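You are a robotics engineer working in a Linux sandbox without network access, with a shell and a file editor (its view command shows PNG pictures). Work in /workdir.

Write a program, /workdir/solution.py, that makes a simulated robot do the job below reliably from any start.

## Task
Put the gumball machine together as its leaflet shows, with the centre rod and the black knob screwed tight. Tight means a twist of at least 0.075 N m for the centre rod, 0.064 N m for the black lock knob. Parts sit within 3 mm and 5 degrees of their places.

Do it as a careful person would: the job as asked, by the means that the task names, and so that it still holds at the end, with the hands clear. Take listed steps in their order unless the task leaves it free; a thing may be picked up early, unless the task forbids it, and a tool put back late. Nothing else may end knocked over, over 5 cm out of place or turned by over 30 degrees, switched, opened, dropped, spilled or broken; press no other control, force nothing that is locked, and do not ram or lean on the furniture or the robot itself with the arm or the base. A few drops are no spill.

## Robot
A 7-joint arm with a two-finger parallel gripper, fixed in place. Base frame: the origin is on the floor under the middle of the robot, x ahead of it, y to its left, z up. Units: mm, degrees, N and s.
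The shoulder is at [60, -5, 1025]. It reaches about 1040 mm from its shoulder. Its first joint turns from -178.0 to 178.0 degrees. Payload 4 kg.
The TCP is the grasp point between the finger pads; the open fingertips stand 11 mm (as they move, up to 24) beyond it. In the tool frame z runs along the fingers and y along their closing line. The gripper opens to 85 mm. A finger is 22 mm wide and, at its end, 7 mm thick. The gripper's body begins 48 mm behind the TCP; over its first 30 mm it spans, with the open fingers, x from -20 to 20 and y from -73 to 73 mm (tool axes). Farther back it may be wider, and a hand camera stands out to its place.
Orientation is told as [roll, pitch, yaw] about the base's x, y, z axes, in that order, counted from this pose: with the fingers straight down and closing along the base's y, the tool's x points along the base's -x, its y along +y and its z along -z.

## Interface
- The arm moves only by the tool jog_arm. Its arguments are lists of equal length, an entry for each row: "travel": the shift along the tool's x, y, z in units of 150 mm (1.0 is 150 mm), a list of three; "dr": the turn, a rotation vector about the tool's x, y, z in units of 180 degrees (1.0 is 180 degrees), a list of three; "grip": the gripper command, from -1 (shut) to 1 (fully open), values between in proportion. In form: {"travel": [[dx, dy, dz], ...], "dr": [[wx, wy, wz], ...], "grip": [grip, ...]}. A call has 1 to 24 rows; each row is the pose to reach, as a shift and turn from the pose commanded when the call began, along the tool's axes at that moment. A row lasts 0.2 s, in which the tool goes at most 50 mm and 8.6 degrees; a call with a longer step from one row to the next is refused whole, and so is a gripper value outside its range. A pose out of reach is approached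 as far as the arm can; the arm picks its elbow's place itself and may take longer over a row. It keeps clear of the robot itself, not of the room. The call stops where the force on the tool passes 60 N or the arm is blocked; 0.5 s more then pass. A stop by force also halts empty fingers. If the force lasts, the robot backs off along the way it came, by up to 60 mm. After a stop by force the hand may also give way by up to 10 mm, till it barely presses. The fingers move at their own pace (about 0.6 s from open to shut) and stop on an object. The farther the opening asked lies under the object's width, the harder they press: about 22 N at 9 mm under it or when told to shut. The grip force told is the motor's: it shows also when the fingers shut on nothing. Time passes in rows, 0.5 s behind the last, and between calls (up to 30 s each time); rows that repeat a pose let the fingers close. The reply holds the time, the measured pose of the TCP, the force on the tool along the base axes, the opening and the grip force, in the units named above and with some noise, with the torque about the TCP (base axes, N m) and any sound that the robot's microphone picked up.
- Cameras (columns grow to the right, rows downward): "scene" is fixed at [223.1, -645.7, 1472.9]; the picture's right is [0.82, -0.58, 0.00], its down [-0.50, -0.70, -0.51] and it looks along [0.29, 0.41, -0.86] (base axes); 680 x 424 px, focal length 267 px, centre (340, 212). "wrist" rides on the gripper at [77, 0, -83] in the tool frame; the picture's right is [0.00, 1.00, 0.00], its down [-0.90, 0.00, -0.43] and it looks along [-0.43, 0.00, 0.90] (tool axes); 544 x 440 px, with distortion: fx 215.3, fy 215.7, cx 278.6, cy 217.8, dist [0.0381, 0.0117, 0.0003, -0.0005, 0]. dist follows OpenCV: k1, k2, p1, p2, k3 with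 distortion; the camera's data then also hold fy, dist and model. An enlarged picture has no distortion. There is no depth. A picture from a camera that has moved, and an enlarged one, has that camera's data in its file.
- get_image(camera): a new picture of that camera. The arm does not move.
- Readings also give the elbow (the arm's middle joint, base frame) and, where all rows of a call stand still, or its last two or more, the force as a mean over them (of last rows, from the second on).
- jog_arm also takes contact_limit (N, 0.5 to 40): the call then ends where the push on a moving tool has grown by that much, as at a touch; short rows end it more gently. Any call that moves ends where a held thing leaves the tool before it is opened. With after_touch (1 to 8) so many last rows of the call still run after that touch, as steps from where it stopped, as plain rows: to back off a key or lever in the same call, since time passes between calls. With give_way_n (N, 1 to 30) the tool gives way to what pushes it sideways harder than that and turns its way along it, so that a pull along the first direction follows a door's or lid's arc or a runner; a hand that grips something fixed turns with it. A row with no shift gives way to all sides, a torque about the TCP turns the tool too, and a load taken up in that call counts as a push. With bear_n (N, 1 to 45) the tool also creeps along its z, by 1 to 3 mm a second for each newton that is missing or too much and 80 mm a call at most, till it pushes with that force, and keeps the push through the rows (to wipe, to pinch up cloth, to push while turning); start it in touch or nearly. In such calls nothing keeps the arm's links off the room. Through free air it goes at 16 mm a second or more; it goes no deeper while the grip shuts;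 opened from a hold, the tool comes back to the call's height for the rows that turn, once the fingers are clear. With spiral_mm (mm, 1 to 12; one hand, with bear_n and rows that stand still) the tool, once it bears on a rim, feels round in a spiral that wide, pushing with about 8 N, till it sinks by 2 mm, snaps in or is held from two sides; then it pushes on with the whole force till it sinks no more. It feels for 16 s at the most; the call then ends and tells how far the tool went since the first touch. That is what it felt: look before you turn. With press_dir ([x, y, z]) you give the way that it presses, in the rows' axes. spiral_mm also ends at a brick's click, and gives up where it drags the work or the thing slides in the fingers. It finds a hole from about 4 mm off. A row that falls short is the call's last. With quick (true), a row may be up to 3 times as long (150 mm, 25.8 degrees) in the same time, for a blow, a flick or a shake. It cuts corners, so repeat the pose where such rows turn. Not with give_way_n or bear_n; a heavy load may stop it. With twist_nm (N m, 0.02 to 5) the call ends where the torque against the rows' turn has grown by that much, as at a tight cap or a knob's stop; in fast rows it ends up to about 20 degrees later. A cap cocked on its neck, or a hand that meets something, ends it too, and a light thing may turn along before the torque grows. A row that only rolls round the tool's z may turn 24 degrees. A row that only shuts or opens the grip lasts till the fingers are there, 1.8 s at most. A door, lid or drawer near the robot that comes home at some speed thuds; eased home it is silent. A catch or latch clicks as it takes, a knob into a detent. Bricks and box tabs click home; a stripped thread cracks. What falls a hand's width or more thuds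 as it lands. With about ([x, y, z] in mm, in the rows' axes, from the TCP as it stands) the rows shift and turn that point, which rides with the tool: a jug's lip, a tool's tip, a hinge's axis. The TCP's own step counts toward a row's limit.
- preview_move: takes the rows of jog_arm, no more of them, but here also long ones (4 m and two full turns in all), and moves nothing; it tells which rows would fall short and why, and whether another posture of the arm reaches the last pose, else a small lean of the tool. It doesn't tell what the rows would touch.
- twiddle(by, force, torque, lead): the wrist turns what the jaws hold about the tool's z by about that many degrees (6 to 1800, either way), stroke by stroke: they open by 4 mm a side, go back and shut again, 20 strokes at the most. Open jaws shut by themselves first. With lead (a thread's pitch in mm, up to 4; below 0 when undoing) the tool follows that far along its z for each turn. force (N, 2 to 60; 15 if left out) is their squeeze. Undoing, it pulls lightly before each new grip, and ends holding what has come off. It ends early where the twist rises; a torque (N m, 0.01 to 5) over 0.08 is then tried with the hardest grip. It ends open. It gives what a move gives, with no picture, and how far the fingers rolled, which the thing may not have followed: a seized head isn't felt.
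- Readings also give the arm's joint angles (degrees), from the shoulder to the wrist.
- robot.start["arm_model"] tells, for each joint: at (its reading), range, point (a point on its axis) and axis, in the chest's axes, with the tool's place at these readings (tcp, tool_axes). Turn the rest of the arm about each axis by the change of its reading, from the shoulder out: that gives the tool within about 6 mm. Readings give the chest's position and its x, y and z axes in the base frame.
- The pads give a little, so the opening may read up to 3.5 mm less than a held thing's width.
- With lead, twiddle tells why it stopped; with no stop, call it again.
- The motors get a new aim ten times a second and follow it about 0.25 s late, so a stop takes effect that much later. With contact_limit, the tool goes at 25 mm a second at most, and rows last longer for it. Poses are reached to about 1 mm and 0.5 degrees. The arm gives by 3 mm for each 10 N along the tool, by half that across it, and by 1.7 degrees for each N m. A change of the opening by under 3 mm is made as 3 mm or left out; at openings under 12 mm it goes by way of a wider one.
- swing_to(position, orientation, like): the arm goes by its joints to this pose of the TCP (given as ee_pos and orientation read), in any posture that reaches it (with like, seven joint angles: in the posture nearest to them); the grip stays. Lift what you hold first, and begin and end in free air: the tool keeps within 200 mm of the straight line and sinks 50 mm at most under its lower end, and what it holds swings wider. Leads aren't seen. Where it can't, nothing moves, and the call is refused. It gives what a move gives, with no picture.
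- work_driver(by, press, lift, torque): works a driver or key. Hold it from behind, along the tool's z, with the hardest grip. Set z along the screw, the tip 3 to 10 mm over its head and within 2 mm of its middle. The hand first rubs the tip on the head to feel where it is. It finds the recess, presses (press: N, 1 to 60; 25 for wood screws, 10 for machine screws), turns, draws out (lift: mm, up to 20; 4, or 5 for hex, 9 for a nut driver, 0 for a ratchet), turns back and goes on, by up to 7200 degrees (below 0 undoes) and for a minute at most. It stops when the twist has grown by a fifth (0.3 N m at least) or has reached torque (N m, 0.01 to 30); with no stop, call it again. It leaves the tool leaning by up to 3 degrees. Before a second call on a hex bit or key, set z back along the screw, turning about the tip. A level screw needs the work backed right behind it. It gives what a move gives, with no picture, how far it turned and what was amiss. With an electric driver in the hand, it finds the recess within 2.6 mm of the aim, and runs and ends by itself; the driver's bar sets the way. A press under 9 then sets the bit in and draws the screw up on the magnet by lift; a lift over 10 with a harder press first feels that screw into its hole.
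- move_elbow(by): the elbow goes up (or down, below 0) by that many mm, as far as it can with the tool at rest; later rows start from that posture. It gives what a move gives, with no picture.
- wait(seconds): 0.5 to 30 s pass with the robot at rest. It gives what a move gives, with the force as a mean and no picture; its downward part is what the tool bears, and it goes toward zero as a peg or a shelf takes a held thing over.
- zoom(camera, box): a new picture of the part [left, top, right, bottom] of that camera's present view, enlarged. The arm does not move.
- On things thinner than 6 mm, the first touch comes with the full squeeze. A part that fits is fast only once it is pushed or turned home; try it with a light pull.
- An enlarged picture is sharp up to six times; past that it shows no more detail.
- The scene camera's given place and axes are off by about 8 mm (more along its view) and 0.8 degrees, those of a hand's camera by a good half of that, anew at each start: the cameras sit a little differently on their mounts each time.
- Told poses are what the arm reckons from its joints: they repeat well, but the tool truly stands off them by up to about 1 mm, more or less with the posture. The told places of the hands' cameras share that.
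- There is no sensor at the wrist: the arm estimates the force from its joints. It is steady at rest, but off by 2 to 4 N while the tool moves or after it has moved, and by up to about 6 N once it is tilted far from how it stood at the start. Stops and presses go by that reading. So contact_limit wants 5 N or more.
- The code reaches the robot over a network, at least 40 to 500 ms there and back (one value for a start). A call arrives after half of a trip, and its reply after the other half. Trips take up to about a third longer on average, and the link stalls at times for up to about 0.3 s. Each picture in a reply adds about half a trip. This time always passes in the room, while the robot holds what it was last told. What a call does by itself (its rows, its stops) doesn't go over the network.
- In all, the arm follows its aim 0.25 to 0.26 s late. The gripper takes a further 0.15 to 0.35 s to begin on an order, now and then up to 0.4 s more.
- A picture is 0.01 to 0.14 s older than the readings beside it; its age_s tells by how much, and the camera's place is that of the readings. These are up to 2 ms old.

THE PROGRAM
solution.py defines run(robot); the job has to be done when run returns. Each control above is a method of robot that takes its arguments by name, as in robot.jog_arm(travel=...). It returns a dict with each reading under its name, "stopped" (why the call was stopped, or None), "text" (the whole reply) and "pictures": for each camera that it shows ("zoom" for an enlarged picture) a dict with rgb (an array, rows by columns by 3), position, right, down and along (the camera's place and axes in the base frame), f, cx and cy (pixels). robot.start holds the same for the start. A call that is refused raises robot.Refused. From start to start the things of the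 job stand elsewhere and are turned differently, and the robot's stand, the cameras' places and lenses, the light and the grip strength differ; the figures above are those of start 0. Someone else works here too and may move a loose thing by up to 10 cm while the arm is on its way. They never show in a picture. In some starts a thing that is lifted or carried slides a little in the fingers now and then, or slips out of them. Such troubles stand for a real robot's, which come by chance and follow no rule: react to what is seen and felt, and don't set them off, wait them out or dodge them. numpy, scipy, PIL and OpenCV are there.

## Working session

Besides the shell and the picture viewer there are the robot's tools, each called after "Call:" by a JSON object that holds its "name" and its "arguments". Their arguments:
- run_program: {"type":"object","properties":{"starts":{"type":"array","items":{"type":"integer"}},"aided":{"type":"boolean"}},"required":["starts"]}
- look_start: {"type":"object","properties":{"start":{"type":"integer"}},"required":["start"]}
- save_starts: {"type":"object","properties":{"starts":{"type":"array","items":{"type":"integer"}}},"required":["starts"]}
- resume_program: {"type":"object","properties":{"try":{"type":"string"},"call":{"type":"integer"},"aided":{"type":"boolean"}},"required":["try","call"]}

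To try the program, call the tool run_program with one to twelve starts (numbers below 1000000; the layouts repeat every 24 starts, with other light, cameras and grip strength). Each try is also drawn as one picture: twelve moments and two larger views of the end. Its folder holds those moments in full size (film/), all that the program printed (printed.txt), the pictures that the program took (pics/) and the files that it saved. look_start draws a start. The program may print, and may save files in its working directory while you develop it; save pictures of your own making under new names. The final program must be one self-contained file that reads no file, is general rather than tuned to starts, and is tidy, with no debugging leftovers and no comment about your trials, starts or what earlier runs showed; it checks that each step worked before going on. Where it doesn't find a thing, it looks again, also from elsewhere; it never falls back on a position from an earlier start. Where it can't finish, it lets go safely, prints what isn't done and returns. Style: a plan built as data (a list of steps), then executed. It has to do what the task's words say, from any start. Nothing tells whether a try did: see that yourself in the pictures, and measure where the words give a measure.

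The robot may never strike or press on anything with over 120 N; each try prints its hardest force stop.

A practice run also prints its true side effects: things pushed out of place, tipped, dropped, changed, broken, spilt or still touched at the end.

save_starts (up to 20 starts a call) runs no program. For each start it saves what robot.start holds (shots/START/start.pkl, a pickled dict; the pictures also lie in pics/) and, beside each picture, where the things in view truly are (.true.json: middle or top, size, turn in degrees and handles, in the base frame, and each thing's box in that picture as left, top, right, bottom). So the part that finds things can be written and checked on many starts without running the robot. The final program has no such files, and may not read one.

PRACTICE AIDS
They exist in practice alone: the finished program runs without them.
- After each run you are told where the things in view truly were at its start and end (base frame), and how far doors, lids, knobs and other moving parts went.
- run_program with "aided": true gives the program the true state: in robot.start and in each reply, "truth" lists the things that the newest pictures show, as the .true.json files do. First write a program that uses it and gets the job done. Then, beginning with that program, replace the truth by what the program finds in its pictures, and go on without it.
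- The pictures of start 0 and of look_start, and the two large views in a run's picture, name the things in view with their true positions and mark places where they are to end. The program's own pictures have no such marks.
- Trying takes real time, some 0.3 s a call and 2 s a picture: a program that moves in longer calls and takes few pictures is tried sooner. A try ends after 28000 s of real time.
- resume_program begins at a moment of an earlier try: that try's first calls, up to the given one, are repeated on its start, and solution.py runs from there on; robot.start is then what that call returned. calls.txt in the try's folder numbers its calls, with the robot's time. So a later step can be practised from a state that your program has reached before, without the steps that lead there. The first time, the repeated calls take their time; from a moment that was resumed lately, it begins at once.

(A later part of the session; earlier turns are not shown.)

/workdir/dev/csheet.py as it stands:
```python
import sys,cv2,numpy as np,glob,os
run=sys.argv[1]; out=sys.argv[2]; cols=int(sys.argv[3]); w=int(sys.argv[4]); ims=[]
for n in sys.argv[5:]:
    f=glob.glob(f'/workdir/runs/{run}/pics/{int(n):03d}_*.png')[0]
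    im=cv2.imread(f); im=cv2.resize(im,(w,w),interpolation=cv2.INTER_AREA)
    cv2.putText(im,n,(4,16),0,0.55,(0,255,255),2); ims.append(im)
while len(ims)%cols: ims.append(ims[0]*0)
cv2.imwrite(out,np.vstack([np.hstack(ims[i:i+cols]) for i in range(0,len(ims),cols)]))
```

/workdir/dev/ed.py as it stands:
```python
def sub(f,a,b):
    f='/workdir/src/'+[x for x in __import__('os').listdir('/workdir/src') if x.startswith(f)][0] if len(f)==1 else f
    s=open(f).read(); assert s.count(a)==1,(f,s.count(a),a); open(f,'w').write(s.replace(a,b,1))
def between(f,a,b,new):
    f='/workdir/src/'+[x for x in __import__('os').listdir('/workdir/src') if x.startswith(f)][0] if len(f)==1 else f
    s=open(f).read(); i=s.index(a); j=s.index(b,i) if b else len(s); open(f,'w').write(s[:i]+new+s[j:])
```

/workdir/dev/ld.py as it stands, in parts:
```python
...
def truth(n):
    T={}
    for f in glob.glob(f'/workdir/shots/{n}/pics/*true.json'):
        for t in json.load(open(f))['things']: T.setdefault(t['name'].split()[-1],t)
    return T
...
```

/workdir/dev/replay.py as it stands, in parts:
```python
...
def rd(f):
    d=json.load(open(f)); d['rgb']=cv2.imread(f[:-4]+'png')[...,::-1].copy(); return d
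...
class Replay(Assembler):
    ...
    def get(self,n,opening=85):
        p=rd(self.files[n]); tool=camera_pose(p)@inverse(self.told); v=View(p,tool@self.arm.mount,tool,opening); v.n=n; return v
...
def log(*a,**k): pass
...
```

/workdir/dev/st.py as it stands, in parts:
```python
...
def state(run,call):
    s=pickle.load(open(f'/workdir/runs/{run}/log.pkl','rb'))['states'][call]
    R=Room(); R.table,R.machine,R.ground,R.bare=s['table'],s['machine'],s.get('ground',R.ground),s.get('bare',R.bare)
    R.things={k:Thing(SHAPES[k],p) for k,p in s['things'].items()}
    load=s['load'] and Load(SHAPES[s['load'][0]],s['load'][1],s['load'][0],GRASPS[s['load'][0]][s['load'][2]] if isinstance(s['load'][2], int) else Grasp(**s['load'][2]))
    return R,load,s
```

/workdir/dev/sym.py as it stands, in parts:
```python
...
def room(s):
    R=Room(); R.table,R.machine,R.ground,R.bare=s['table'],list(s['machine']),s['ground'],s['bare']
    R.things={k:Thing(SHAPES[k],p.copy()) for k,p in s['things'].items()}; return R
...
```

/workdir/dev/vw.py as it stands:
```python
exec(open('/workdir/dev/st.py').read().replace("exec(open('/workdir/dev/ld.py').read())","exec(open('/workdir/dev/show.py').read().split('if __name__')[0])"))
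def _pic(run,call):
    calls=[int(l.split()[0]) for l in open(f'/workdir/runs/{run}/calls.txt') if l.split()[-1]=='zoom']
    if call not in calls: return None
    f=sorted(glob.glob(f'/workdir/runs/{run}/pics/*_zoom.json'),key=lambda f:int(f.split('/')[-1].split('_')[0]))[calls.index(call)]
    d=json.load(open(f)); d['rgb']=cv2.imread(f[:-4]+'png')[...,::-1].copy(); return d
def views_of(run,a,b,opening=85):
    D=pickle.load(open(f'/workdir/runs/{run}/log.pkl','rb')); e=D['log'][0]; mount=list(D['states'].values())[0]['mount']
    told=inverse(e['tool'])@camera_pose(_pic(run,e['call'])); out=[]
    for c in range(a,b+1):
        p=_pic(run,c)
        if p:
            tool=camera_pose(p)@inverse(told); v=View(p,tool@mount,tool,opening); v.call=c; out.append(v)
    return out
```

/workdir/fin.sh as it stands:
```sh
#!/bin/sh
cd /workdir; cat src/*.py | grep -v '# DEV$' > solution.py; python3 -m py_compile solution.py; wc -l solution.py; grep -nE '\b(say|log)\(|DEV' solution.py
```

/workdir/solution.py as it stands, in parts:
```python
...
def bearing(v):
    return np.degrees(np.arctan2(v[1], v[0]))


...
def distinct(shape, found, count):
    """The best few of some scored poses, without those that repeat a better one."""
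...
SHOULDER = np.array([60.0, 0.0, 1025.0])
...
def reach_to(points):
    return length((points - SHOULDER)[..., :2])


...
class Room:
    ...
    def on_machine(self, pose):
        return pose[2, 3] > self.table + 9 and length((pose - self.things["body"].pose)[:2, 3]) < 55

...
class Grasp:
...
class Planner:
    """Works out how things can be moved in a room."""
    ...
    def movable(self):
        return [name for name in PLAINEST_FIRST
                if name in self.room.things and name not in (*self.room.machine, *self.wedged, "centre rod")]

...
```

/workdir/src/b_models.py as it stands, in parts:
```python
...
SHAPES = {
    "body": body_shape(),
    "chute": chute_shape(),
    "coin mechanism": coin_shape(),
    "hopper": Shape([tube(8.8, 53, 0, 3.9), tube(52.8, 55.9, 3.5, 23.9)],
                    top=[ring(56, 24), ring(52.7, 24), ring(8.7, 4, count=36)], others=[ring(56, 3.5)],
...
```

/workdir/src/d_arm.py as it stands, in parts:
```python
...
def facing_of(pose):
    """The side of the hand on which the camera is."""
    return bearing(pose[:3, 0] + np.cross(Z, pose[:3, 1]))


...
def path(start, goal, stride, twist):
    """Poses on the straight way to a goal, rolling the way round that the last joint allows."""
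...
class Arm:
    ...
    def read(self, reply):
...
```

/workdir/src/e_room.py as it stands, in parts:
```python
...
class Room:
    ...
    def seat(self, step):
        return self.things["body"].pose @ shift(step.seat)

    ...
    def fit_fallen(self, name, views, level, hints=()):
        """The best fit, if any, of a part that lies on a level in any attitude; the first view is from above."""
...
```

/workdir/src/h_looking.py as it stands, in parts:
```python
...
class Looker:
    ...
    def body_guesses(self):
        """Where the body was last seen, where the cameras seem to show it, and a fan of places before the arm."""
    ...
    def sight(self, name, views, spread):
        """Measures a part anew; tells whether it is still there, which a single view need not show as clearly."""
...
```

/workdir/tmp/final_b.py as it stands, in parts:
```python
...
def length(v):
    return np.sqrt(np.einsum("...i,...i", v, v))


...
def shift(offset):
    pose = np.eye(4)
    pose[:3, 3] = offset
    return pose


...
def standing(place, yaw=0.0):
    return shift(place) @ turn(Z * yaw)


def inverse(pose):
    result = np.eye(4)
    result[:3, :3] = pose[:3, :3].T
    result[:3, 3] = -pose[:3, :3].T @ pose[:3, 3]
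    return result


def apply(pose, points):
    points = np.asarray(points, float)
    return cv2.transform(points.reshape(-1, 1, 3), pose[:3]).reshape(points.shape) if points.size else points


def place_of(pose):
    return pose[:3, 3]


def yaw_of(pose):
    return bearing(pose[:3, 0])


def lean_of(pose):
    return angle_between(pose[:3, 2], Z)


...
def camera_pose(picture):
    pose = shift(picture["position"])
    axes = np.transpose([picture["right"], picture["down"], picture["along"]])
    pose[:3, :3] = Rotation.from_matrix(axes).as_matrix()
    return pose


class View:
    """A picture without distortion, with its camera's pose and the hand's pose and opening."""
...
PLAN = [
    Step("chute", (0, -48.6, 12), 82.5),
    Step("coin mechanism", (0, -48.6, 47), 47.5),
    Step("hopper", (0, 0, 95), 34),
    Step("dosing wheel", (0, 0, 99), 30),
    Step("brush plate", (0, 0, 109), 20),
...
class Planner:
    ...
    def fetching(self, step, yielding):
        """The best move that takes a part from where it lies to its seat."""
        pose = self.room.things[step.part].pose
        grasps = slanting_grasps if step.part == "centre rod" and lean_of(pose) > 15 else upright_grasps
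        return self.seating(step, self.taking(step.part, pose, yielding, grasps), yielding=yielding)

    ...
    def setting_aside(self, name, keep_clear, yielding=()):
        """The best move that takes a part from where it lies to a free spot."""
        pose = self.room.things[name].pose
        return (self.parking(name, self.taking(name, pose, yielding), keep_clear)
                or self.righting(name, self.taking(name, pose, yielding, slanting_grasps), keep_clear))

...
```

```bash
cd /workdir; cat > tmp/t6.py <<'E'
exec(open('/workdir/dev/replay.py').read())
R=Replay('048_start69'); R.start((505,-530)); room=R.room
for k,v in room.things.items(): print(k, np.round(v.middle,1), round(yaw_of(v.pose),1), round(lean_of(v.pose),1))
print('sight',R.sight('knob',[R.get(806),R.get(808)],6),room.things['knob'].middle)
kp=room.things['knob'].pose
room.things['body'].pose=standing(np.array([459,-487,room.table]),-135.)
for st in PLAN[:-1]: room.things[st.part].pose=room.seat(st); room.machine.append(st.part)
tp=room.things['second tray'].pose
for d in ((0,0),(2,2),(-2,2),(2,-2),(-2,-2)):
    room.things['second tray'].pose=tp@shift((*d,0)); t=time.time()
    m=R.planner.fetching(PLAN[-1],[]); s=None if m else R.planner.setting_aside('knob',())
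    print(d,'fetch',m and (round(m.cost,1),round(facing_of(kp@m.grasp.hand))),'aside',s and (round(s.cost,1),round(facing_of(kp@s.grasp.hand)),s.grasp.seats,place_of(s.stops[0])),round(time.time()-t,1))
room.things['second tray'].pose=tp; room.things.pop('knob')
f=room.fit_fallen('knob',[R.get(n) for n in (823,825,827)],room.table); print('fallen',f and (apply(f.pose,SHAPES['knob'].centre),lean_of(f.pose),f.support))
E
cat > tmp/t7.py <<'E'
exec(open('/workdir/dev/replay.py').read())
import os
B={n:np.array(truth(n)['body']['centre']) for n in range(20)}; B[21]=np.array([469,-526,0]); B[23]=np.array([579,51,0])
seen=set(); ranks=[]
for d in sorted(glob.glob('runs/0*_start*'),reverse=True):
    n=int(d.split('start')[1])
    if n in seen or n%24 not in B or not os.path.exists(d+'/pics/000_wrist.json') or not os.path.exists(d+'/pics/001_scene.json'): continue
    seen.add(n); w=rd(d+'/pics/000_wrist.json'); s=rd(d+'/pics/001_scene.json')
    R=Replay(d[5:]); tool=camera_pose(w)@inverse(R.told)
    class Rob:
        start={'ee_pos':place_of(tool)}
        def get_image(self,camera): return {'pictures':{'scene':s}}
    R.arm.robot=Rob(); R.arm.pose=tool; R.arm.view=lambda p,wd: View(w,camera_pose(w),tool,85)
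    e=[round(length((p-B[n%24])[:2])) for p in R.body_guesses()]
    rank=next((i for i,x in enumerate(e) if x<130),None); ranks.append(rank)
    if rank!=0 or n==23 or min(e[-6:])>150: print(n,e)
print(len(ranks),[ranks.count(i) for i in range(4)],ranks.count(None))
E
(OMP_NUM_THREADS=1 timeout 250 python tmp/t6.py > tmp/t6.out 2>&1 &) ; OMP_NUM_THREADS=1 timeout 250 python tmp/t7.py; cat tmp/t6.out
```

```text
23 [3, 3, 3, 97, 159, 287, 358, 483, 550]
82 [82, 0, 0, 0] 0
calibrated 0.5448480079934325 [66.71 58.   58.7  56.74 57.14 56.37]
SHOW found globe [ 684.86 -363.3   796.4 ] lean 0.00011459347208369784
body [ 469.2 -526.1  803.4] -131.8 0.0
first tray [ 272.6 -646.2  745.6] 44.7 0.0
second tray [ 579.7 -335.1  745.6] 44.7 0.0
leaflet [ 683.2 -690.1  869.9] -136.0 0.0
hopper [ 545.6 -243.2  755.9] -0.0 0.4
lid [ 362.9 -647.9  756.4] 0.0 0.2
dosing wheel [ 271.1 -718.   754.5] 104.3 0.3
brush plate [ 181.9 -623.   751.9] -135.7 0.5
coin mechanism [ 354.  -457.7  758.7] 116.0 3.1
chute [ 241.3 -518.3  762.7] -135.1 5.3
knob [ 425.6 -288.3  752.2] -0.0 0.2
centre rod [ 549.6 -412.9  812.6] 0.0 0.5
globe [ 684.9 -363.3  796.4] -55.8 0.0
sight True [ 422.61 -288.17  752.14]
(0, 0) fetch None aside (np.float64(3.9), -45, False, array([ 514.34, -366.23,  743.87])) 2.1
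(2, 2) fetch None aside (np.float64(3.8), -45, False, array([ 514.34, -366.23,  743.87])) 2.1
(-2, 2) fetch None aside (np.float64(3.8), -45, False, array([ 514.34, -366.23,  743.87])) 2.1
(2, -2) fetch None aside (np.float64(3.9), -45, False, array([ 514.34, -366.23,  743.87])) 2.1
(-2, -2) fetch None aside (np.float64(3.9), -45, False, array([ 514.34, -366.23,  743.87])) 2.2
fallen (array([ 423.03, -289.13,  752.4 ]), np.float64(3.5007772543746682), np.float64(0.45501780016780025))
```

```bash
cd /workdir; cat > tmp/e2.py <<'E'
exec(open('/workdir/dev/ed.py').read())
between('h','''        places = [place_of(pose) for _, pose in distinct(''','''        inward = ''','''        places = [place_of(pose) for _, pose in sorted(guesses, key=lambda guess: -guess[0])]
        places = [at for at in places if 350 < reach_to(at) < 900 and abs(bearing(at - SHOULDER) - ahead) < 80]
        yield from [at for rank, at in enumerate(places) if all(length(at - other) > 90 for other in places[:rank])][:3]
''')
E
python tmp/e2.py; cat > tmp/t8.py <<'E'
exec(open('/workdir/dev/replay.py').read())
from multiprocessing import Pool
new=Grasp.ghosts
def old(self,pose,rise): return new(self,pose,rise)[:-1]
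def job(run):
    S=pickle.load(open(f'runs/{run}/log.pkl','rb'))['states']; out=[]; done=set()
    for call in sorted(S,reverse=True):
        s=S[call]; k=len(s['machine'])-1
        if s['load'] or k in done or k>8 or PLAN[k].part not in s['things'] or len(s['things'])<13: continue
        room,load,_=state(run,call)
        if room.on_machine(room.things[PLAN[k].part].pose) or length((room.things[PLAN[k].part].pose-room.seat(PLAN[k]))[:2,3])<10: continue
        done.add(k); P=Planner(room); r=[]
        for g in (old,new):
            Grasp.ghosts=g; m=P.fetching(PLAN[k],P.movable()); r.append(m and round(m.cost,1))
        if r[0] is None or r[1] is None or r[1]-r[0]>0.8: out.append((PLAN[k].part,r))
    return run,len(done),out
runs={}
for d in sorted(glob.glob('runs/04[34]_start*')+glob.glob('runs/036_start*')):
    if glob.glob(d+'/log.pkl'): runs[int(d.split('start')[1])%24]=d[5:]
for r in Pool(2).map(job,list(runs.values()),1): print(r)
E
time OMP_NUM_THREADS=1 timeout 200 python tmp/t8.py; ./fin.sh; awk 'length>120' solution.py; python -m pyflakes solution.py 2>/dev/null
```

```text
('044_start96', 9, [('coin mechanism', [None, None])])
('044_start97', 9, [])
('044_start98', 9, [('knob', [None, None])])
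('044_start99', 9, [('coin mechanism', [None, None]), ('chute', [None, None])])
('044_start101', 9, [])
('044_start102', 9, [])
('044_start103', 9, [])
('036_start34', 9, [])
('044_start107', 9, [])
('043_start84', 9, [])
('044_start105', 9, [('coin mechanism', [None, None]), ('chute', [None, None])])
('044_start112', 9, [('chute', [None, None])])
('043_start76', 9, [('knob', [None, None])])
('043_start80', 9, [])
('044_start109', 9, [])
('044_start110', 9, [('coin mechanism', [None, None]), ('chute', [None, None])])
('043_start87', 9, [])
('043_start89', 9, [])
('043_start90', 9, [])
('043_start91', 9, [])
2292 solution.py
real	1m24.365s
user	2m42.001s
sys	0m0.809s
```

```bash
cd /workdir; cp solution.py tmp/final_c.py; rm -rf tmp/src_049; cp -r src tmp/src_049; grep -c "DEV\|say(\|log(" solution.py; python -c "import solution"
```

```text
0
```

Call:
{"name": "run_program", "arguments": {"starts": [93,95,117,119,92,94,120,122,123,129,134,136]}}

```text
start 93: the program ran to its end; ended at 946 s after 398 calls; force stops 0; side effects: none; picture: runs/049_start93/film.png
truly, at the start (base frame, mm): red machine body middle [468.0, -527.0, 804.0], turned -131.0 degrees; gumball chute middle [241.0, -520.0, 761.0], turned -135.0 degrees; coin mechanism middle [352.0, -457.0, 762.0], turned 117.0 degrees; red hopper middle [544.0, -244.0, 756.0], turned -135.0 degrees; white dosing wheel middle [271.0, -719.0, 755.0], turned -135.0 degrees; silver brush plate middle [182.0, -624.0, 751.0], turned -135.0 degrees; clear globe middle [684.0, -365.0, 796.0], turned 130.0 degrees; red globe lid middle [362.0, -648.0, 757.0], turned -105.0 degrees; centre rod middle [549.0, -412.0, 812.0], turned -135.0 degrees; black lock knob middle [422.0, -290.0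, 753.0], turned 78.0 degrees
truly, at the end (base frame, mm): red machine body middle [450.0, -495.0, 804.0], turned -146.0 degrees; gumball chute middle [417.0, -445.0, 769.0], turned -146.0 degrees; coin mechanism middle [416.0, -446.0, 810.0], turned -146.0 degrees; red hopper middle [452.0, -498.0, 847.0], turned -157.0 degrees; white dosing wheel middle [452.0, -497.0, 850.0], turned -146.0 degrees; silver brush plate middle [452.0, -498.0, 856.0], turned -147.0 degrees; clear globe middle [451.0, -498.0, 903.0], turned 104.0 degrees; red globe lid middle [452.0, -498.0, 962.0], turned -101.0 degrees; centre rod middle [451.0, -498.0, 923.0], turned -146.0 degrees; black lock knob middle [451.0, -498.0, 986.0], turned 69.0 degrees
The machine is put together.

start 95: the program ran to its end; ended at 1352 s after 511 calls; force stops 0; side effects: none; picture: runs/049_start95/film.png
truly, at the start (base frame, mm): red machine body middle [579.0, 51.0, 804.0], turned -102.0 degrees; gumball chute middle [553.0, -76.0, 761.0], turned -122.0 degrees; coin mechanism middle [737.0, 50.0, 762.0], turned 147.0 degrees; red hopper middle [506.0, 325.0, 756.0], turned -18.0 degrees; white dosing wheel middle [713.0, -228.0, 755.0], turned 6.0 degrees; silver brush plate middle [535.0, -212.0, 751.0], turned -91.0 degrees; clear globe middle [662.0, 305.0, 796.0], turned -90.0 degrees; red globe lid middle [692.0, -100.0, 757.0], turned -91.0 degrees; centre rod middle [635.0, 190.0, 812.0], turned -90.0 degrees; black lock knob middle [591.0, 178.0, 753.0], turned 92.0 degrees; grey parts tray middle [600.0, 265.0, 749.0], turned -90.0 degrees
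truly, at the end (base frame, mm): red machine body middle [574.0, 16.0, 804.0], turned -55.0 degrees; gumball chute middle [525.0, -18.0, 769.0], turned -55.0 degrees; coin mechanism middle [525.0, -18.0, 810.0], turned -55.0 degrees; red hopper middle [577.0, 18.0, 847.0], turned -73.0 degrees; white dosing wheel middle [577.0, 18.0, 850.0], turned 65.0 degrees; silver brush plate middle [577.0, 17.0, 856.0], turned -55.0 degrees; clear globe middle [577.0, 18.0, 903.0], turned -115.0 degrees; red globe lid middle [577.0, 18.0, 962.0], turned -77.0 degrees; centre rod middle [577.0, 18.0, 923.0], turned -100.0 degrees; black lock knob middle [577.0, 18.0, 986.0], turned 23.0 degrees
Setback: the chute is not where it was.
Setback: the fingers did not get hold of the chute.
Setback: the machine was not seen where it was.
Setback: the coin mechanism is not where it was.
The machine is put together.

start 117: the program ran to its end; ended at 1021 s after 434 calls; force stops 0; side effects: none; picture: runs/049_start117/film.png
truly, at the start (base frame, mm): red machine body middle [468.0, -527.0, 804.0], turned -131.0 degrees; gumball chute middle [241.0, -520.0, 761.0], turned -135.0 degrees; coin mechanism middle [352.0, -457.0, 762.0], turned 117.0 degrees; red hopper middle [544.0, -244.0, 756.0], turned -135.0 degrees; white dosing wheel middle [271.0, -719.0, 755.0], turned -135.0 degrees; silver brush plate middle [182.0, -624.0, 751.0], turned -135.0 degrees; clear globe middle [684.0, -365.0, 796.0], turned 130.0 degrees; red globe lid middle [362.0, -648.0, 757.0], turned -105.0 degrees; centre rod middle [549.0, -412.0, 812.0], turned -135.0 degrees; black lock knob middle [422.0, -290.0, 753.0], turned 78.0 degrees; drawer lock key middle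 [-275.0, -520.0, 828.0], turned to 0.0 degrees (shut 0.0, open 90.0)
truly, at the end (base frame, mm): red machine body middle [446.0, -494.0, 804.0], turned -144.0 degrees; gumball chute middle [410.0, -446.0, 769.0], turned -144.0 degrees; coin mechanism middle [411.0, -445.0, 810.0], turned -144.0 degrees; red hopper middle [448.0, -496.0, 847.0], turned -158.0 degrees; white dosing wheel middle [448.0, -497.0, 850.0], turned -144.0 degrees; silver brush plate middle [448.0, -497.0, 856.0], turned -144.0 degrees; clear globe middle [448.0, -496.0, 903.0], turned 105.0 degrees; red globe lid middle [448.0, -496.0, 962.0], turned -92.0 degrees; black lock knob middle [448.0, -496.0, 986.0], turned 71.0 degrees
truly, parts that move: drawer lock key turns from 0 (shut) to 90 (open) degrees: 0 at the start, 0 to 0 on the way, 0 at the end
Setback: the arm stopped on its way (stopped in row 7: the held thing left the tool; the commanded pose is now the measured one).
Setback: the lid is not where it was.
The machine is put together.

start 119: the program ran to its end; ended at 310 s after 153 calls; force stops 0; side effects: none; picture: runs/049_start119/film.png
truly, at the start (base frame, mm): red machine body middle [579.0, 51.0, 804.0], turned -102.0 degrees; gumball chute middle [553.0, -76.0, 761.0], turned -122.0 degrees; coin mechanism middle [737.0, 50.0, 762.0], turned 147.0 degrees; red hopper middle [506.0, 325.0, 756.0], turned -18.0 degrees; white dosing wheel middle [713.0, -228.0, 755.0], turned 6.0 degrees; silver brush plate middle [535.0, -212.0, 751.0], turned -91.0 degrees; clear globe middle [662.0, 305.0, 796.0], turned -90.0 degrees; red globe lid middle [692.0, -100.0, 757.0], turned -91.0 degrees; centre rod middle [635.0, 190.0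, 812.0], turned -90.0 degrees; black lock knob middle [591.0, 178.0, 753.0], turned 92.0 degrees; grey parts tray middle [616.0, -166.0, 748.0], turned -91.0 degrees
truly, at the end (base frame, mm): red machine body middle [583.0, -12.0, 804.0], turned -32.0 degrees; gumball chute middle [509.0, 202.0, 761.0], turned -107.0 degrees; coin mechanism middle [737.0, 50.0, 762.0], turned 147.0 degrees; red hopper middle [506.0, 325.0, 756.0], turned -18.0 degrees; white dosing wheel middle [730.0, -261.0, 755.0], turned 10.0 degrees; silver brush plate middle [552.0, -256.0, 751.0], turned -88.0 degrees; clear globe middle [662.0, 305.0, 796.0], turned -90.0 degrees; red globe lid middle [703.0, -135.0, 757.0], turned -88.0 degrees; centre rod middle [635.0, 190.0, 812.0], turned -90.0 degrees; black lock knob middle [591.0, 178.0, 753.0], turned 92.0 degrees; grey parts tray middle [600.0, 265.0, 749.0], turned -90.0 degrees
Setback: the chute is not where it was.
Setback: the fingers did not get hold of the chute.
Setback: the machine was not seen where it was.
Setback: the chute cannot be seated as it is held.
Setback: there is no room to work on the body.
Setback: there is no room to work on the body.
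Setback: there is no room to work on the body.
Setback: there is no room to work on the body.
Setback: there is no room to work on the body.
Setback: there is no room to work on the body.
Setback: there is no room to work on the body.
Setback: there is no room to work on the body.
Not done: fit the chute; fit the coin mechanism; fit the hopper; fit the dosing wheel; fit the brush plate; fit the centre rod; fit the globe; fit the lid; fit the knob.

start 92: the program ran to its end; ended at 941 s after 349 calls; force stops 0; side effects: none; picture: runs/049_start92/film.png
truly, at the start (base frame, mm): red machine body middle [353.0, -489.0, 804.0], turned -136.0 degrees; gumball chute middle [301.0, -375.0, 757.0], turned 134.0 degrees; coin mechanism middle [256.0, -598.0, 767.0], turned -139.0 degrees; red hopper middle [469.0, -270.0, 756.0], turned -113.0 degrees; white dosing wheel middle [230.0, -751.0, 755.0], turned 33.0 degrees; silver brush plate middle [122.0, -643.0, 751.0], turned -45.0 degrees; clear globe middle [582.0, -408.0, 796.0], turned 36.0 degrees; red globe lid middle [309.0, -659.0, 757.0], turned -176.0 degrees; centre rod middle [486.0, -441.0, 812.0], turned -136.0 degrees; black lock knob middle [385.0, -345.0, 753.0], turned -102.0 degrees; drawer lock key middle [-346.0, -520.0, 828.0], turned to 0.0 degrees (shut 0.0, open 90.0)
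truly, at the end (base frame, mm): red machine body middle [352.0, -489.0, 804.0], turned -136.0 degrees; gumball chute middle [310.0, -446.0, 769.0], turned -136.0 degrees; coin mechanism middle [311.0, -446.0, 810.0], turned -136.0 degrees; red hopper middle [355.0, -491.0, 847.0], turned -129.0 degrees; white dosing wheel middle [354.0, -491.0, 850.0], turned 104.0 degrees; silver brush plate middle [354.0, -491.0, 856.0], turned -136.0 degrees; clear globe middle [354.0, -491.0, 903.0], turned 21.0 degrees; red globe lid middle [355.0, -491.0, 962.0], turned -161.0 degrees; black lock knob middle [355.0, -491.0, 986.0], turned -117.0 degrees; grey parts tray middle [515.0, -364.0, 749.0], turned -136.0 degrees
truly, parts that move: drawer lock key turns from 0 (shut) to 90 (open) degrees: 0 at the start, 0 to 0 on the way, 0 at the end
The machine is put together.

start 94: the program ran to its end; ended at 1059 s after 357 calls; force stops 0; side effects: none; picture: runs/049_start94/film.png
truly, at the start (base frame, mm): red machine body middle [220.0, -502.0, 804.0], turned -122.0 degrees; gumball chute middle [64.0, -555.0, 761.0], turned -135.0 degrees; coin mechanism middle [124.0, -615.0, 767.0], turned -135.0 degrees; red hopper middle [356.0, -278.0, 756.0], turned -134.0 degrees; white dosing wheel middle [94.0, -754.0, 755.0], turned -135.0 degrees; silver brush plate middle [-11.0, -645.0, 751.0], turned 50.0 degrees; clear globe middle [470.0, -370.0, 796.0], turned -119.0 degrees; red globe lid middle [197.0, -675.0, 757.0], turned -13.0 degrees; centre rod middle [366.0, -446.0, 812.0], turned -134.0 degrees; black lock knob middle [297.0, -380.0, 753.0], turned -134.0 degrees; grey parts tray middle [392.0, -367.0, 749.0], turned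 -134.0 degrees; orange t-shirt middle [639.0, -225.0, 766.0], its own corners (two of the hem, then the upper outer ends) [[657.0, -218.0, 741.0], [591.0, -201.0, 741.0], [550.0, -191.0, 745.0], [737.0, -230.0, 741.0]], the middle of its top edge [557.0, -144.0, 741.0], 24% lying open
truly, at the end (base frame, mm): red machine body middle [220.0, -502.0, 804.0], turned -121.0 degrees; gumball chute middle [169.0, -470.0, 769.0], turned -121.0 degrees; coin mechanism middle [168.0, -471.0, 810.0], turned -121.0 degrees; red hopper middle [222.0, -504.0, 847.0], turned -166.0 degrees; white dosing wheel middle [222.0, -503.0, 850.0], turned -122.0 degrees; silver brush plate middle [222.0, -504.0, 856.0], turned -122.0 degrees; clear globe middle [222.0, -504.0, 903.0], turned -150.0 degrees; red globe lid middle [222.0, -503.0, 962.0], turned -15.0 degrees; centre rod middle [222.0, -503.0, 923.0], turned -151.0 degrees; black lock knob middle [222.0, -503.0, 986.0], turned -165.0 degrees; grey parts tray middle [392.0, -367.0, 749.0], turned -134.0 degrees
The machine is put together.

start 120: the program ran to its end; ended at 1001 s after 373 calls; force stops 0; side effects: none; picture: runs/049_start120/film.png
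truly, at the start (base frame, mm): red machine body middle [435.0, -524.0, 804.0], turned -134.0 degrees; gumball chute middle [241.0, -520.0, 761.0], turned -135.0 degrees; coin mechanism middle [349.0, -456.0, 762.0], turned 84.0 degrees; red hopper middle [537.0, -261.0, 756.0], turned -136.0 degrees; white dosing wheel middle [271.0, -719.0, 755.0], turned -135.0 degrees; silver brush plate middle [182.0, -624.0, 751.0], turned -135.0 degrees; clear globe middle [655.0, -394.0, 796.0], turned 172.0 degrees; red globe lid middle [347.0, -612.0, 757.0], turned -62.0 degrees; centre rod middle [540.0, -429.0, 812.0], turned -136.0 degrees; black lock knob middle [439.0, -315.0, 753.0], turned 93.0 degrees
truly, at the end (base frame, mm): red machine body middle [435.0, -523.0, 804.0], turned -134.0 degrees; gumball chute middle [392.0, -482.0, 769.0], turned -134.0 degrees; coin mechanism middle [393.0, -482.0, 810.0], turned -134.0 degrees; red hopper middle [438.0, -526.0, 847.0], turned -166.0 degrees; white dosing wheel middle [438.0, -525.0, 850.0], turned -134.0 degrees; silver brush plate middle [438.0, -525.0, 856.0], turned -135.0 degrees; clear globe middle [437.0, -526.0, 903.0], turned 143.0 degrees; red globe lid middle [438.0, -526.0, 962.0], turned -16.0 degrees; black lock knob middle [438.0, -526.0, 986.0], turned 77.0 degrees
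truly, parts that move: drawer lock key turns from 0 (shut) to 90 (open) degrees: 0 at the start, 0 to 0 on the way, 0 at the end
The machine is put together.

start 122: the program ran to its end; ended at 933 s after 358 calls; force stops 0; side effects: none; picture: runs/049_start122/film.png
truly, at the start (base frame, mm): red machine body middle [376.0, -442.0, 804.0], turned -139.0 degrees; gumball chute middle [211.0, -476.0, 761.0], turned -137.0 degrees; coin mechanism middle [270.0, -538.0, 767.0], turned -137.0 degrees; red hopper middle [482.0, -206.0, 756.0], turned -133.0 degrees; white dosing wheel middle [235.0, -676.0, 755.0], turned -137.0 degrees; silver brush plate middle [149.0, -578.0, 751.0], turned -137.0 degrees; clear globe middle [611.0, -329.0, 796.0], turned -137.0 degrees; red globe lid middle [327.0, -584.0, 757.0], turned -34.0 degrees; centre rod middle [494.0, -374.0, 812.0], turned -133.0 degrees; black lock knob middle [369.0, -275.0, 753.0], turned 29.0 degrees; grey parts tray middle [520.0, -295.0, 749.0], turned -133.0 degrees
truly, at the end (base frame, mm): red machine body middle [442.0, -514.0, 804.0], turned -138.0 degrees; gumball chute middle [401.0, -470.0, 769.0], turned -137.0 degrees; coin mechanism middle [401.0, -470.0, 810.0], turned -138.0 degrees; red hopper middle [444.0, -516.0, 847.0], turned -162.0 degrees; white dosing wheel middle [443.0, -516.0, 850.0], turned -137.0 degrees; silver brush plate middle [444.0, -516.0, 856.0], turned -138.0 degrees; clear globe middle [444.0, -516.0, 903.0], turned -155.0 degrees; red globe lid middle [444.0, -516.0, 962.0], turned -12.0 degrees; centre rod middle [444.0, -516.0, 923.0], turned -136.0 degrees; black lock knob middle [444.0, -516.0, 986.0], turned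 -105.0 degrees; grey parts tray middle [520.0, -295.0, 749.0], turned -133.0 degrees
Setback: the machine was not seen where it was.
The machine is put together.

start 123: the program ran to its end; ended at 1002 s after 409 calls; force stops 0; side effects: none; picture: runs/049_start123/film.png
truly, at the start (base frame, mm): red machine body middle [458.0, -502.0, 804.0], turned -136.0 degrees; gumball chute middle [223.0, -508.0, 761.0], turned 32.0 degrees; coin mechanism middle [337.0, -617.0, 766.0], turned 48.0 degrees; red hopper middle [542.0, -252.0, 756.0], turned -135.0 degrees; white dosing wheel middle [263.0, -719.0, 755.0], turned -137.0 degrees; silver brush plate middle [177.0, -622.0, 751.0], turned -137.0 degrees; clear globe middle [666.0, -349.0, 796.0], turned 94.0 degrees; red globe lid middle [409.0, -680.0, 758.0], turned 84.0 degrees; centre rod middle [548.0, -421.0, 812.0], turned -135.0 degrees; black lock knob middle [523.0, -384.0, 753.0], turned 82.0 degrees; grey parts tray middle [576.0, -343.0, 749.0], turned -135.0 degrees
truly, at the end (base frame, mm): red machine body middle [458.0, -502.0, 804.0], turned -136.0 degrees; gumball chute middle [416.0, -459.0, 769.0], turned -136.0 degrees; coin mechanism middle [417.0, -459.0, 810.0], turned -136.0 degrees; red hopper middle [460.0, -504.0, 847.0], turned -167.0 degrees; white dosing wheel middle [460.0, -505.0, 850.0], turned -136.0 degrees; silver brush plate middle [459.0, -504.0, 856.0], turned -136.0 degrees; clear globe middle [460.0, -504.0, 903.0], turned 78.0 degrees; red globe lid middle [460.0, -504.0, 962.0], turned 98.0 degrees; centre rod middle [460.0, -504.0, 923.0], turned -166.0 degrees; black lock knob middle [460.0, -504.0, 986.0], turned 69.0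 degrees; grey parts tray middle [576.0, -343.0, 749.0], turned -135.0 degrees
The machine is put together.

start 129: the program ran to its end; ended at 1739 s after 520 calls; force stops 0; side effects: none; picture: runs/049_start129/film.png
truly, at the start (base frame, mm): red machine body middle [396.0, -467.0, 804.0], turned -135.0 degrees; gumball chute middle [324.0, -367.0, 757.0], turned 114.0 degrees; coin mechanism middle [441.0, -568.0, 762.0], turned -90.0 degrees; red hopper middle [510.0, -208.0, 756.0], turned -139.0 degrees; white dosing wheel middle [256.0, -707.0, 755.0], turned -136.0 degrees; silver brush plate middle [168.0, -610.0, 751.0], turned -136.0 degrees; clear globe middle [609.0, -321.0, 796.0], turned -139.0 degrees; red globe lid middle [323.0, -603.0, 757.0], turned 103.0 degrees; centre rod middle [505.0, -376.0, 812.0], turned -139.0 degrees; black lock knob middle [530.0, -418.0, 753.0], turned 179.0 degrees; grey parts tray middle [538.0, -300.0, 749.0], turned -139.0 degrees
truly, at the end (base frame, mm): red machine body middle [385.0, -476.0, 804.0], turned -120.0 degrees; gumball chute middle [333.0, -446.0, 769.0], turned -120.0 degrees; coin mechanism middle [333.0, -446.0, 810.0], turned -120.0 degrees; red hopper middle [388.0, -477.0, 847.0], turned -143.0 degrees; white dosing wheel middle [388.0, -477.0, 850.0], turned -118.0 degrees; silver brush plate middle [388.0, -478.0, 856.0], turned -118.0 degrees; clear globe middle [388.0, -477.0, 903.0], turned -169.0 degrees; red globe lid middle [388.0, -478.0, 962.0], turned 103.0 degrees; centre rod middle [388.0, -477.0, 923.0], turned 155.0 degrees; black lock knob middle [388.0, -477.0, 986.0], turned 106.0 degrees; grey parts tray middle [538.0, -300.0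, 749.0], turned -139.0 degrees
Setback: the arm stopped on its way (stopped in row 7: the held thing left the tool; the commanded pose is now the measured one).
Setback: the brush plate is not in the fingers as it was.
Setback: the centre rod did not come tight in its place.
Setback: the centre rod is not where it was.
Setback: the machine was not seen where it was.
The machine is put together.

start 134: the program ran to its end; ended at 1042 s after 438 calls; force stops 0; side effects: none; picture: runs/049_start134/film.png
truly, at the start (base frame, mm): red machine body middle [241.0, -458.0, 804.0], turned 41.0 degrees; gumball chute middle [231.0, -626.0, 761.0], turned -15.0 degrees; coin mechanism middle [143.0, -540.0, 766.0], turned -2.0 degrees; red hopper middle [415.0, -263.0, 756.0], turned -140.0 degrees; white dosing wheel middle [183.0, -714.0, 755.0], turned -147.0 degrees; silver brush plate middle [7.0, -607.0, 751.0], turned 19.0 degrees; clear globe middle [511.0, -378.0, 796.0], turned -140.0 degrees; red globe lid middle [383.0, -572.0, 753.0], turned -128.0 degrees; centre rod middle [406.0, -431.0, 812.0], turned -140.0 degrees; black lock knob middle [378.0, -390.0, 753.0], turned -126.0 degrees; drawer lock key middle [-416.0, -520.0, 828.0], turned to 0.0 degrees (shut 0.0, open 90.0); grey parts tray middle [126.0, -632.0, 748.0], turned -134.0 degrees
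truly, at the end (base frame, mm): red machine body middle [251.0, -454.0, 804.0], turned 161.0 degrees; red hopper middle [251.0, -456.0, 847.0], turned -172.0 degrees; white dosing wheel middle [250.0, -457.0, 850.0], turned -79.0 degrees; silver brush plate middle [250.0, -456.0, 856.0], turned 161.0 degrees; clear globe middle [251.0, -457.0, 903.0], turned -159.0 degrees; red globe lid middle [251.0, -457.0, 962.0], turned -133.0 degrees; black lock knob middle [250.0, -457.0, 986.0], turned -142.0 degrees; grey parts tray middle [441.0, -356.0, 749.0], turned -140.0 degrees
truly, parts that move: drawer lock key turns from 0 (shut) to 90 (open) degrees: 0 at the start, 0 to 0 on the way, 0 at the end
The machine is put together.

start 136: the program ran to its end; ended at 1042 s after 390 calls; force stops 0; side effects: none; picture: runs/049_start136/film.png
truly, at the start (base frame, mm): red machine body middle [402.0, -530.0, 804.0], turned -141.0 degrees; gumball chute middle [348.0, -690.0, 761.0], turned 35.0 degrees; coin mechanism middle [299.0, -427.0, 762.0], turned -113.0 degrees; red hopper middle [473.0, -247.0, 756.0], turned -135.0 degrees; white dosing wheel middle [221.0, -761.0, 755.0], turned 119.0 degrees; silver brush plate middle [89.0, -628.0, 751.0], turned -165.0 degrees; clear globe middle [580.0, -353.0, 796.0], turned -135.0 degrees; red globe lid middle [292.0, -631.0, 757.0], turned 134.0 degrees; centre rod middle [479.0, -415.0, 812.0], turned -135.0 degrees; black lock knob middle [541.0, -478.0, 753.0], turned 31.0 degrees; grey parts tray middle [508.0, -337.0, 749.0], turned -135.0 degrees
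truly, at the end (base frame, mm): red machine body middle [402.0, -530.0, 804.0], turned -141.0 degrees; gumball chute middle [364.0, -484.0, 769.0], turned -141.0 degrees; coin mechanism middle [364.0, -484.0, 810.0], turned -141.0 degrees; red hopper middle [404.0, -533.0, 847.0], turned -173.0 degrees; white dosing wheel middle [403.0, -533.0, 850.0], turned 98.0 degrees; silver brush plate middle [403.0, -534.0, 856.0], turned -142.0 degrees; clear globe middle [404.0, -533.0, 903.0], turned -156.0 degrees; red globe lid middle [404.0, -533.0, 962.0], turned 143.0 degrees; centre rod middle [404.0, -533.0, 923.0], turned -142.0 degrees; black lock knob middle [404.0, -533.0, 986.0], turned 28.0 degrees; grey parts tray middle [508.0, -337.0, 749.0], turned -135.0 degrees
The machine is put together.
```

View /workdir/runs/049_start119/film.png

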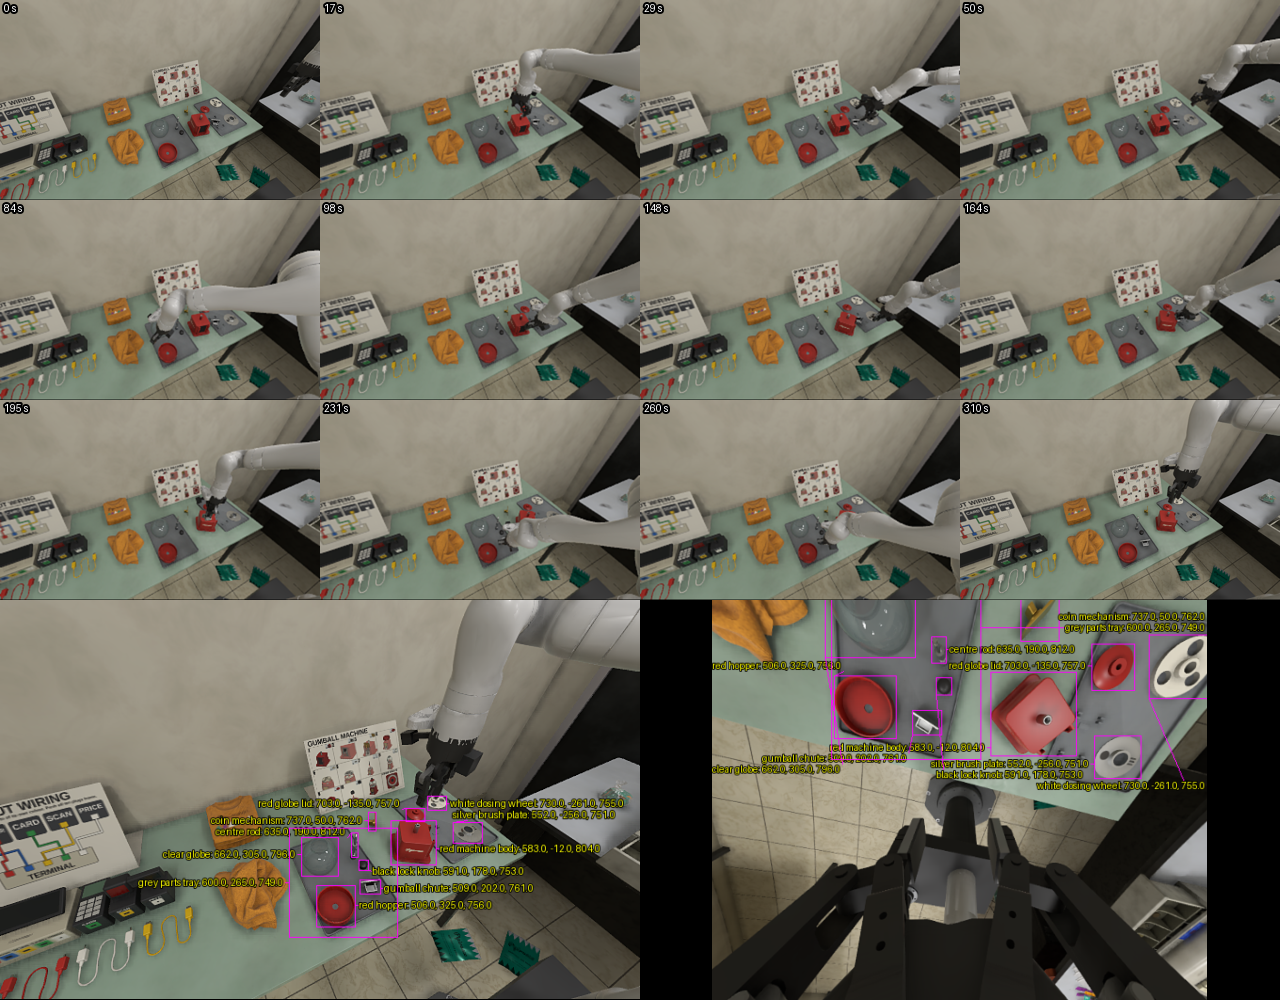

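```bash
cd /workdir; cat runs/048_start47/printed.txt runs/048_start71/printed.txt; awk '{printf "%s:%s ",$1,$4}' runs/049_start119/calls.txt | sed 's/jog_arm/j/g'; echo; ls runs/049_start119/pics/*zoom.png | sed 's/.*\///;s/_zoom.png//' | tr '\n' ' '; N=$(ls runs/049_start119/pics/*zoom.png | sed 's/.*\///;s/_zoom.png//' | sort -n | tail -n +16 | head -42); python dev/csheet.py 049_start119 tmp/b.png 7 220 $N
```

```text
Setback: the chute is not where it was.
Setback: the fingers did not get hold of the chute.
Setback: the machine was not seen where it was.
The machine is put together.
Setback: the pictures of the body do not agree.
The machine is put together.
1:get_image 2:zoom 3:swing_to 4:j 5:zoom 6:j 7:zoom 8:j 9:zoom 10:move_elbow 11:j 12:zoom 13:move_elbow 14:j 15:zoom 16:j 17:zoom 18:move_elbow 19:j 20:zoom 21:j 22:zoom 23:j 24:zoom 25:j 26:zoom 27:j 28:zoom 29:j 30:zoom 31:j 32:zoom 33:j 34:zoom 35:j 36:zoom 37:j 38:zoom 39:j 40:zoom 41:j 42:zoom 43:j 44:zoom 45:j 46:zoom 47:j 48:zoom 49:j 50:zoom 51:j 52:zoom 53:j 54:j 55:zoom 56:j 57:zoom 58:j 59:zoom 60:j 61:zoom 62:j 63:zoom 64:j 65:zoom 66:j 67:zoom 68:j 69:zoom 70:j 71:j 72:zoom 73:j 74:j 75:j 76:j 77:j 78:j 79:j 80:j 81:zoom 82:move_elbow 83:j 84:zoom 85:j 86:zoom 87:j 88:zoom 89:j 90:j 91:zoom 92:j 93:j 94:j 95:j 96:j 97:j 98:j 99:zoom 100:j 101:j 102:zoom 103:j 104:j 105:j 106:j 107:j 108:j 109:j 110:j 111:zoom 112:j 113:zoom 114:j 115:j 116:zoom 117:j 118:j 119:j 120:j 121:j 122:j 123:j 124:zoom 125:move_elbow 126:j 127:zoom 128:j 129:zoom 130:j 131:zoom 132:move_elbow 133:j 134:zoom 135:j 136:zoom 137:j 138:move_elbow 139:j 140:zoom 141:j 142:j 143:j 144:j 145:j 146:j 147:j 148:move_elbow 149:j 150:zoom 151:j 152:zoom 153:j 
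002 006 008 011 014 018 021 025 028 030 033 035 037 040 042 044 047 049 051 054 057 059 061 064 068 070 072 075 077 079 082 084 087 098 102 104 106 109 118 122 132 134 138 146 150 152 154 158 160 165 176 178 
```

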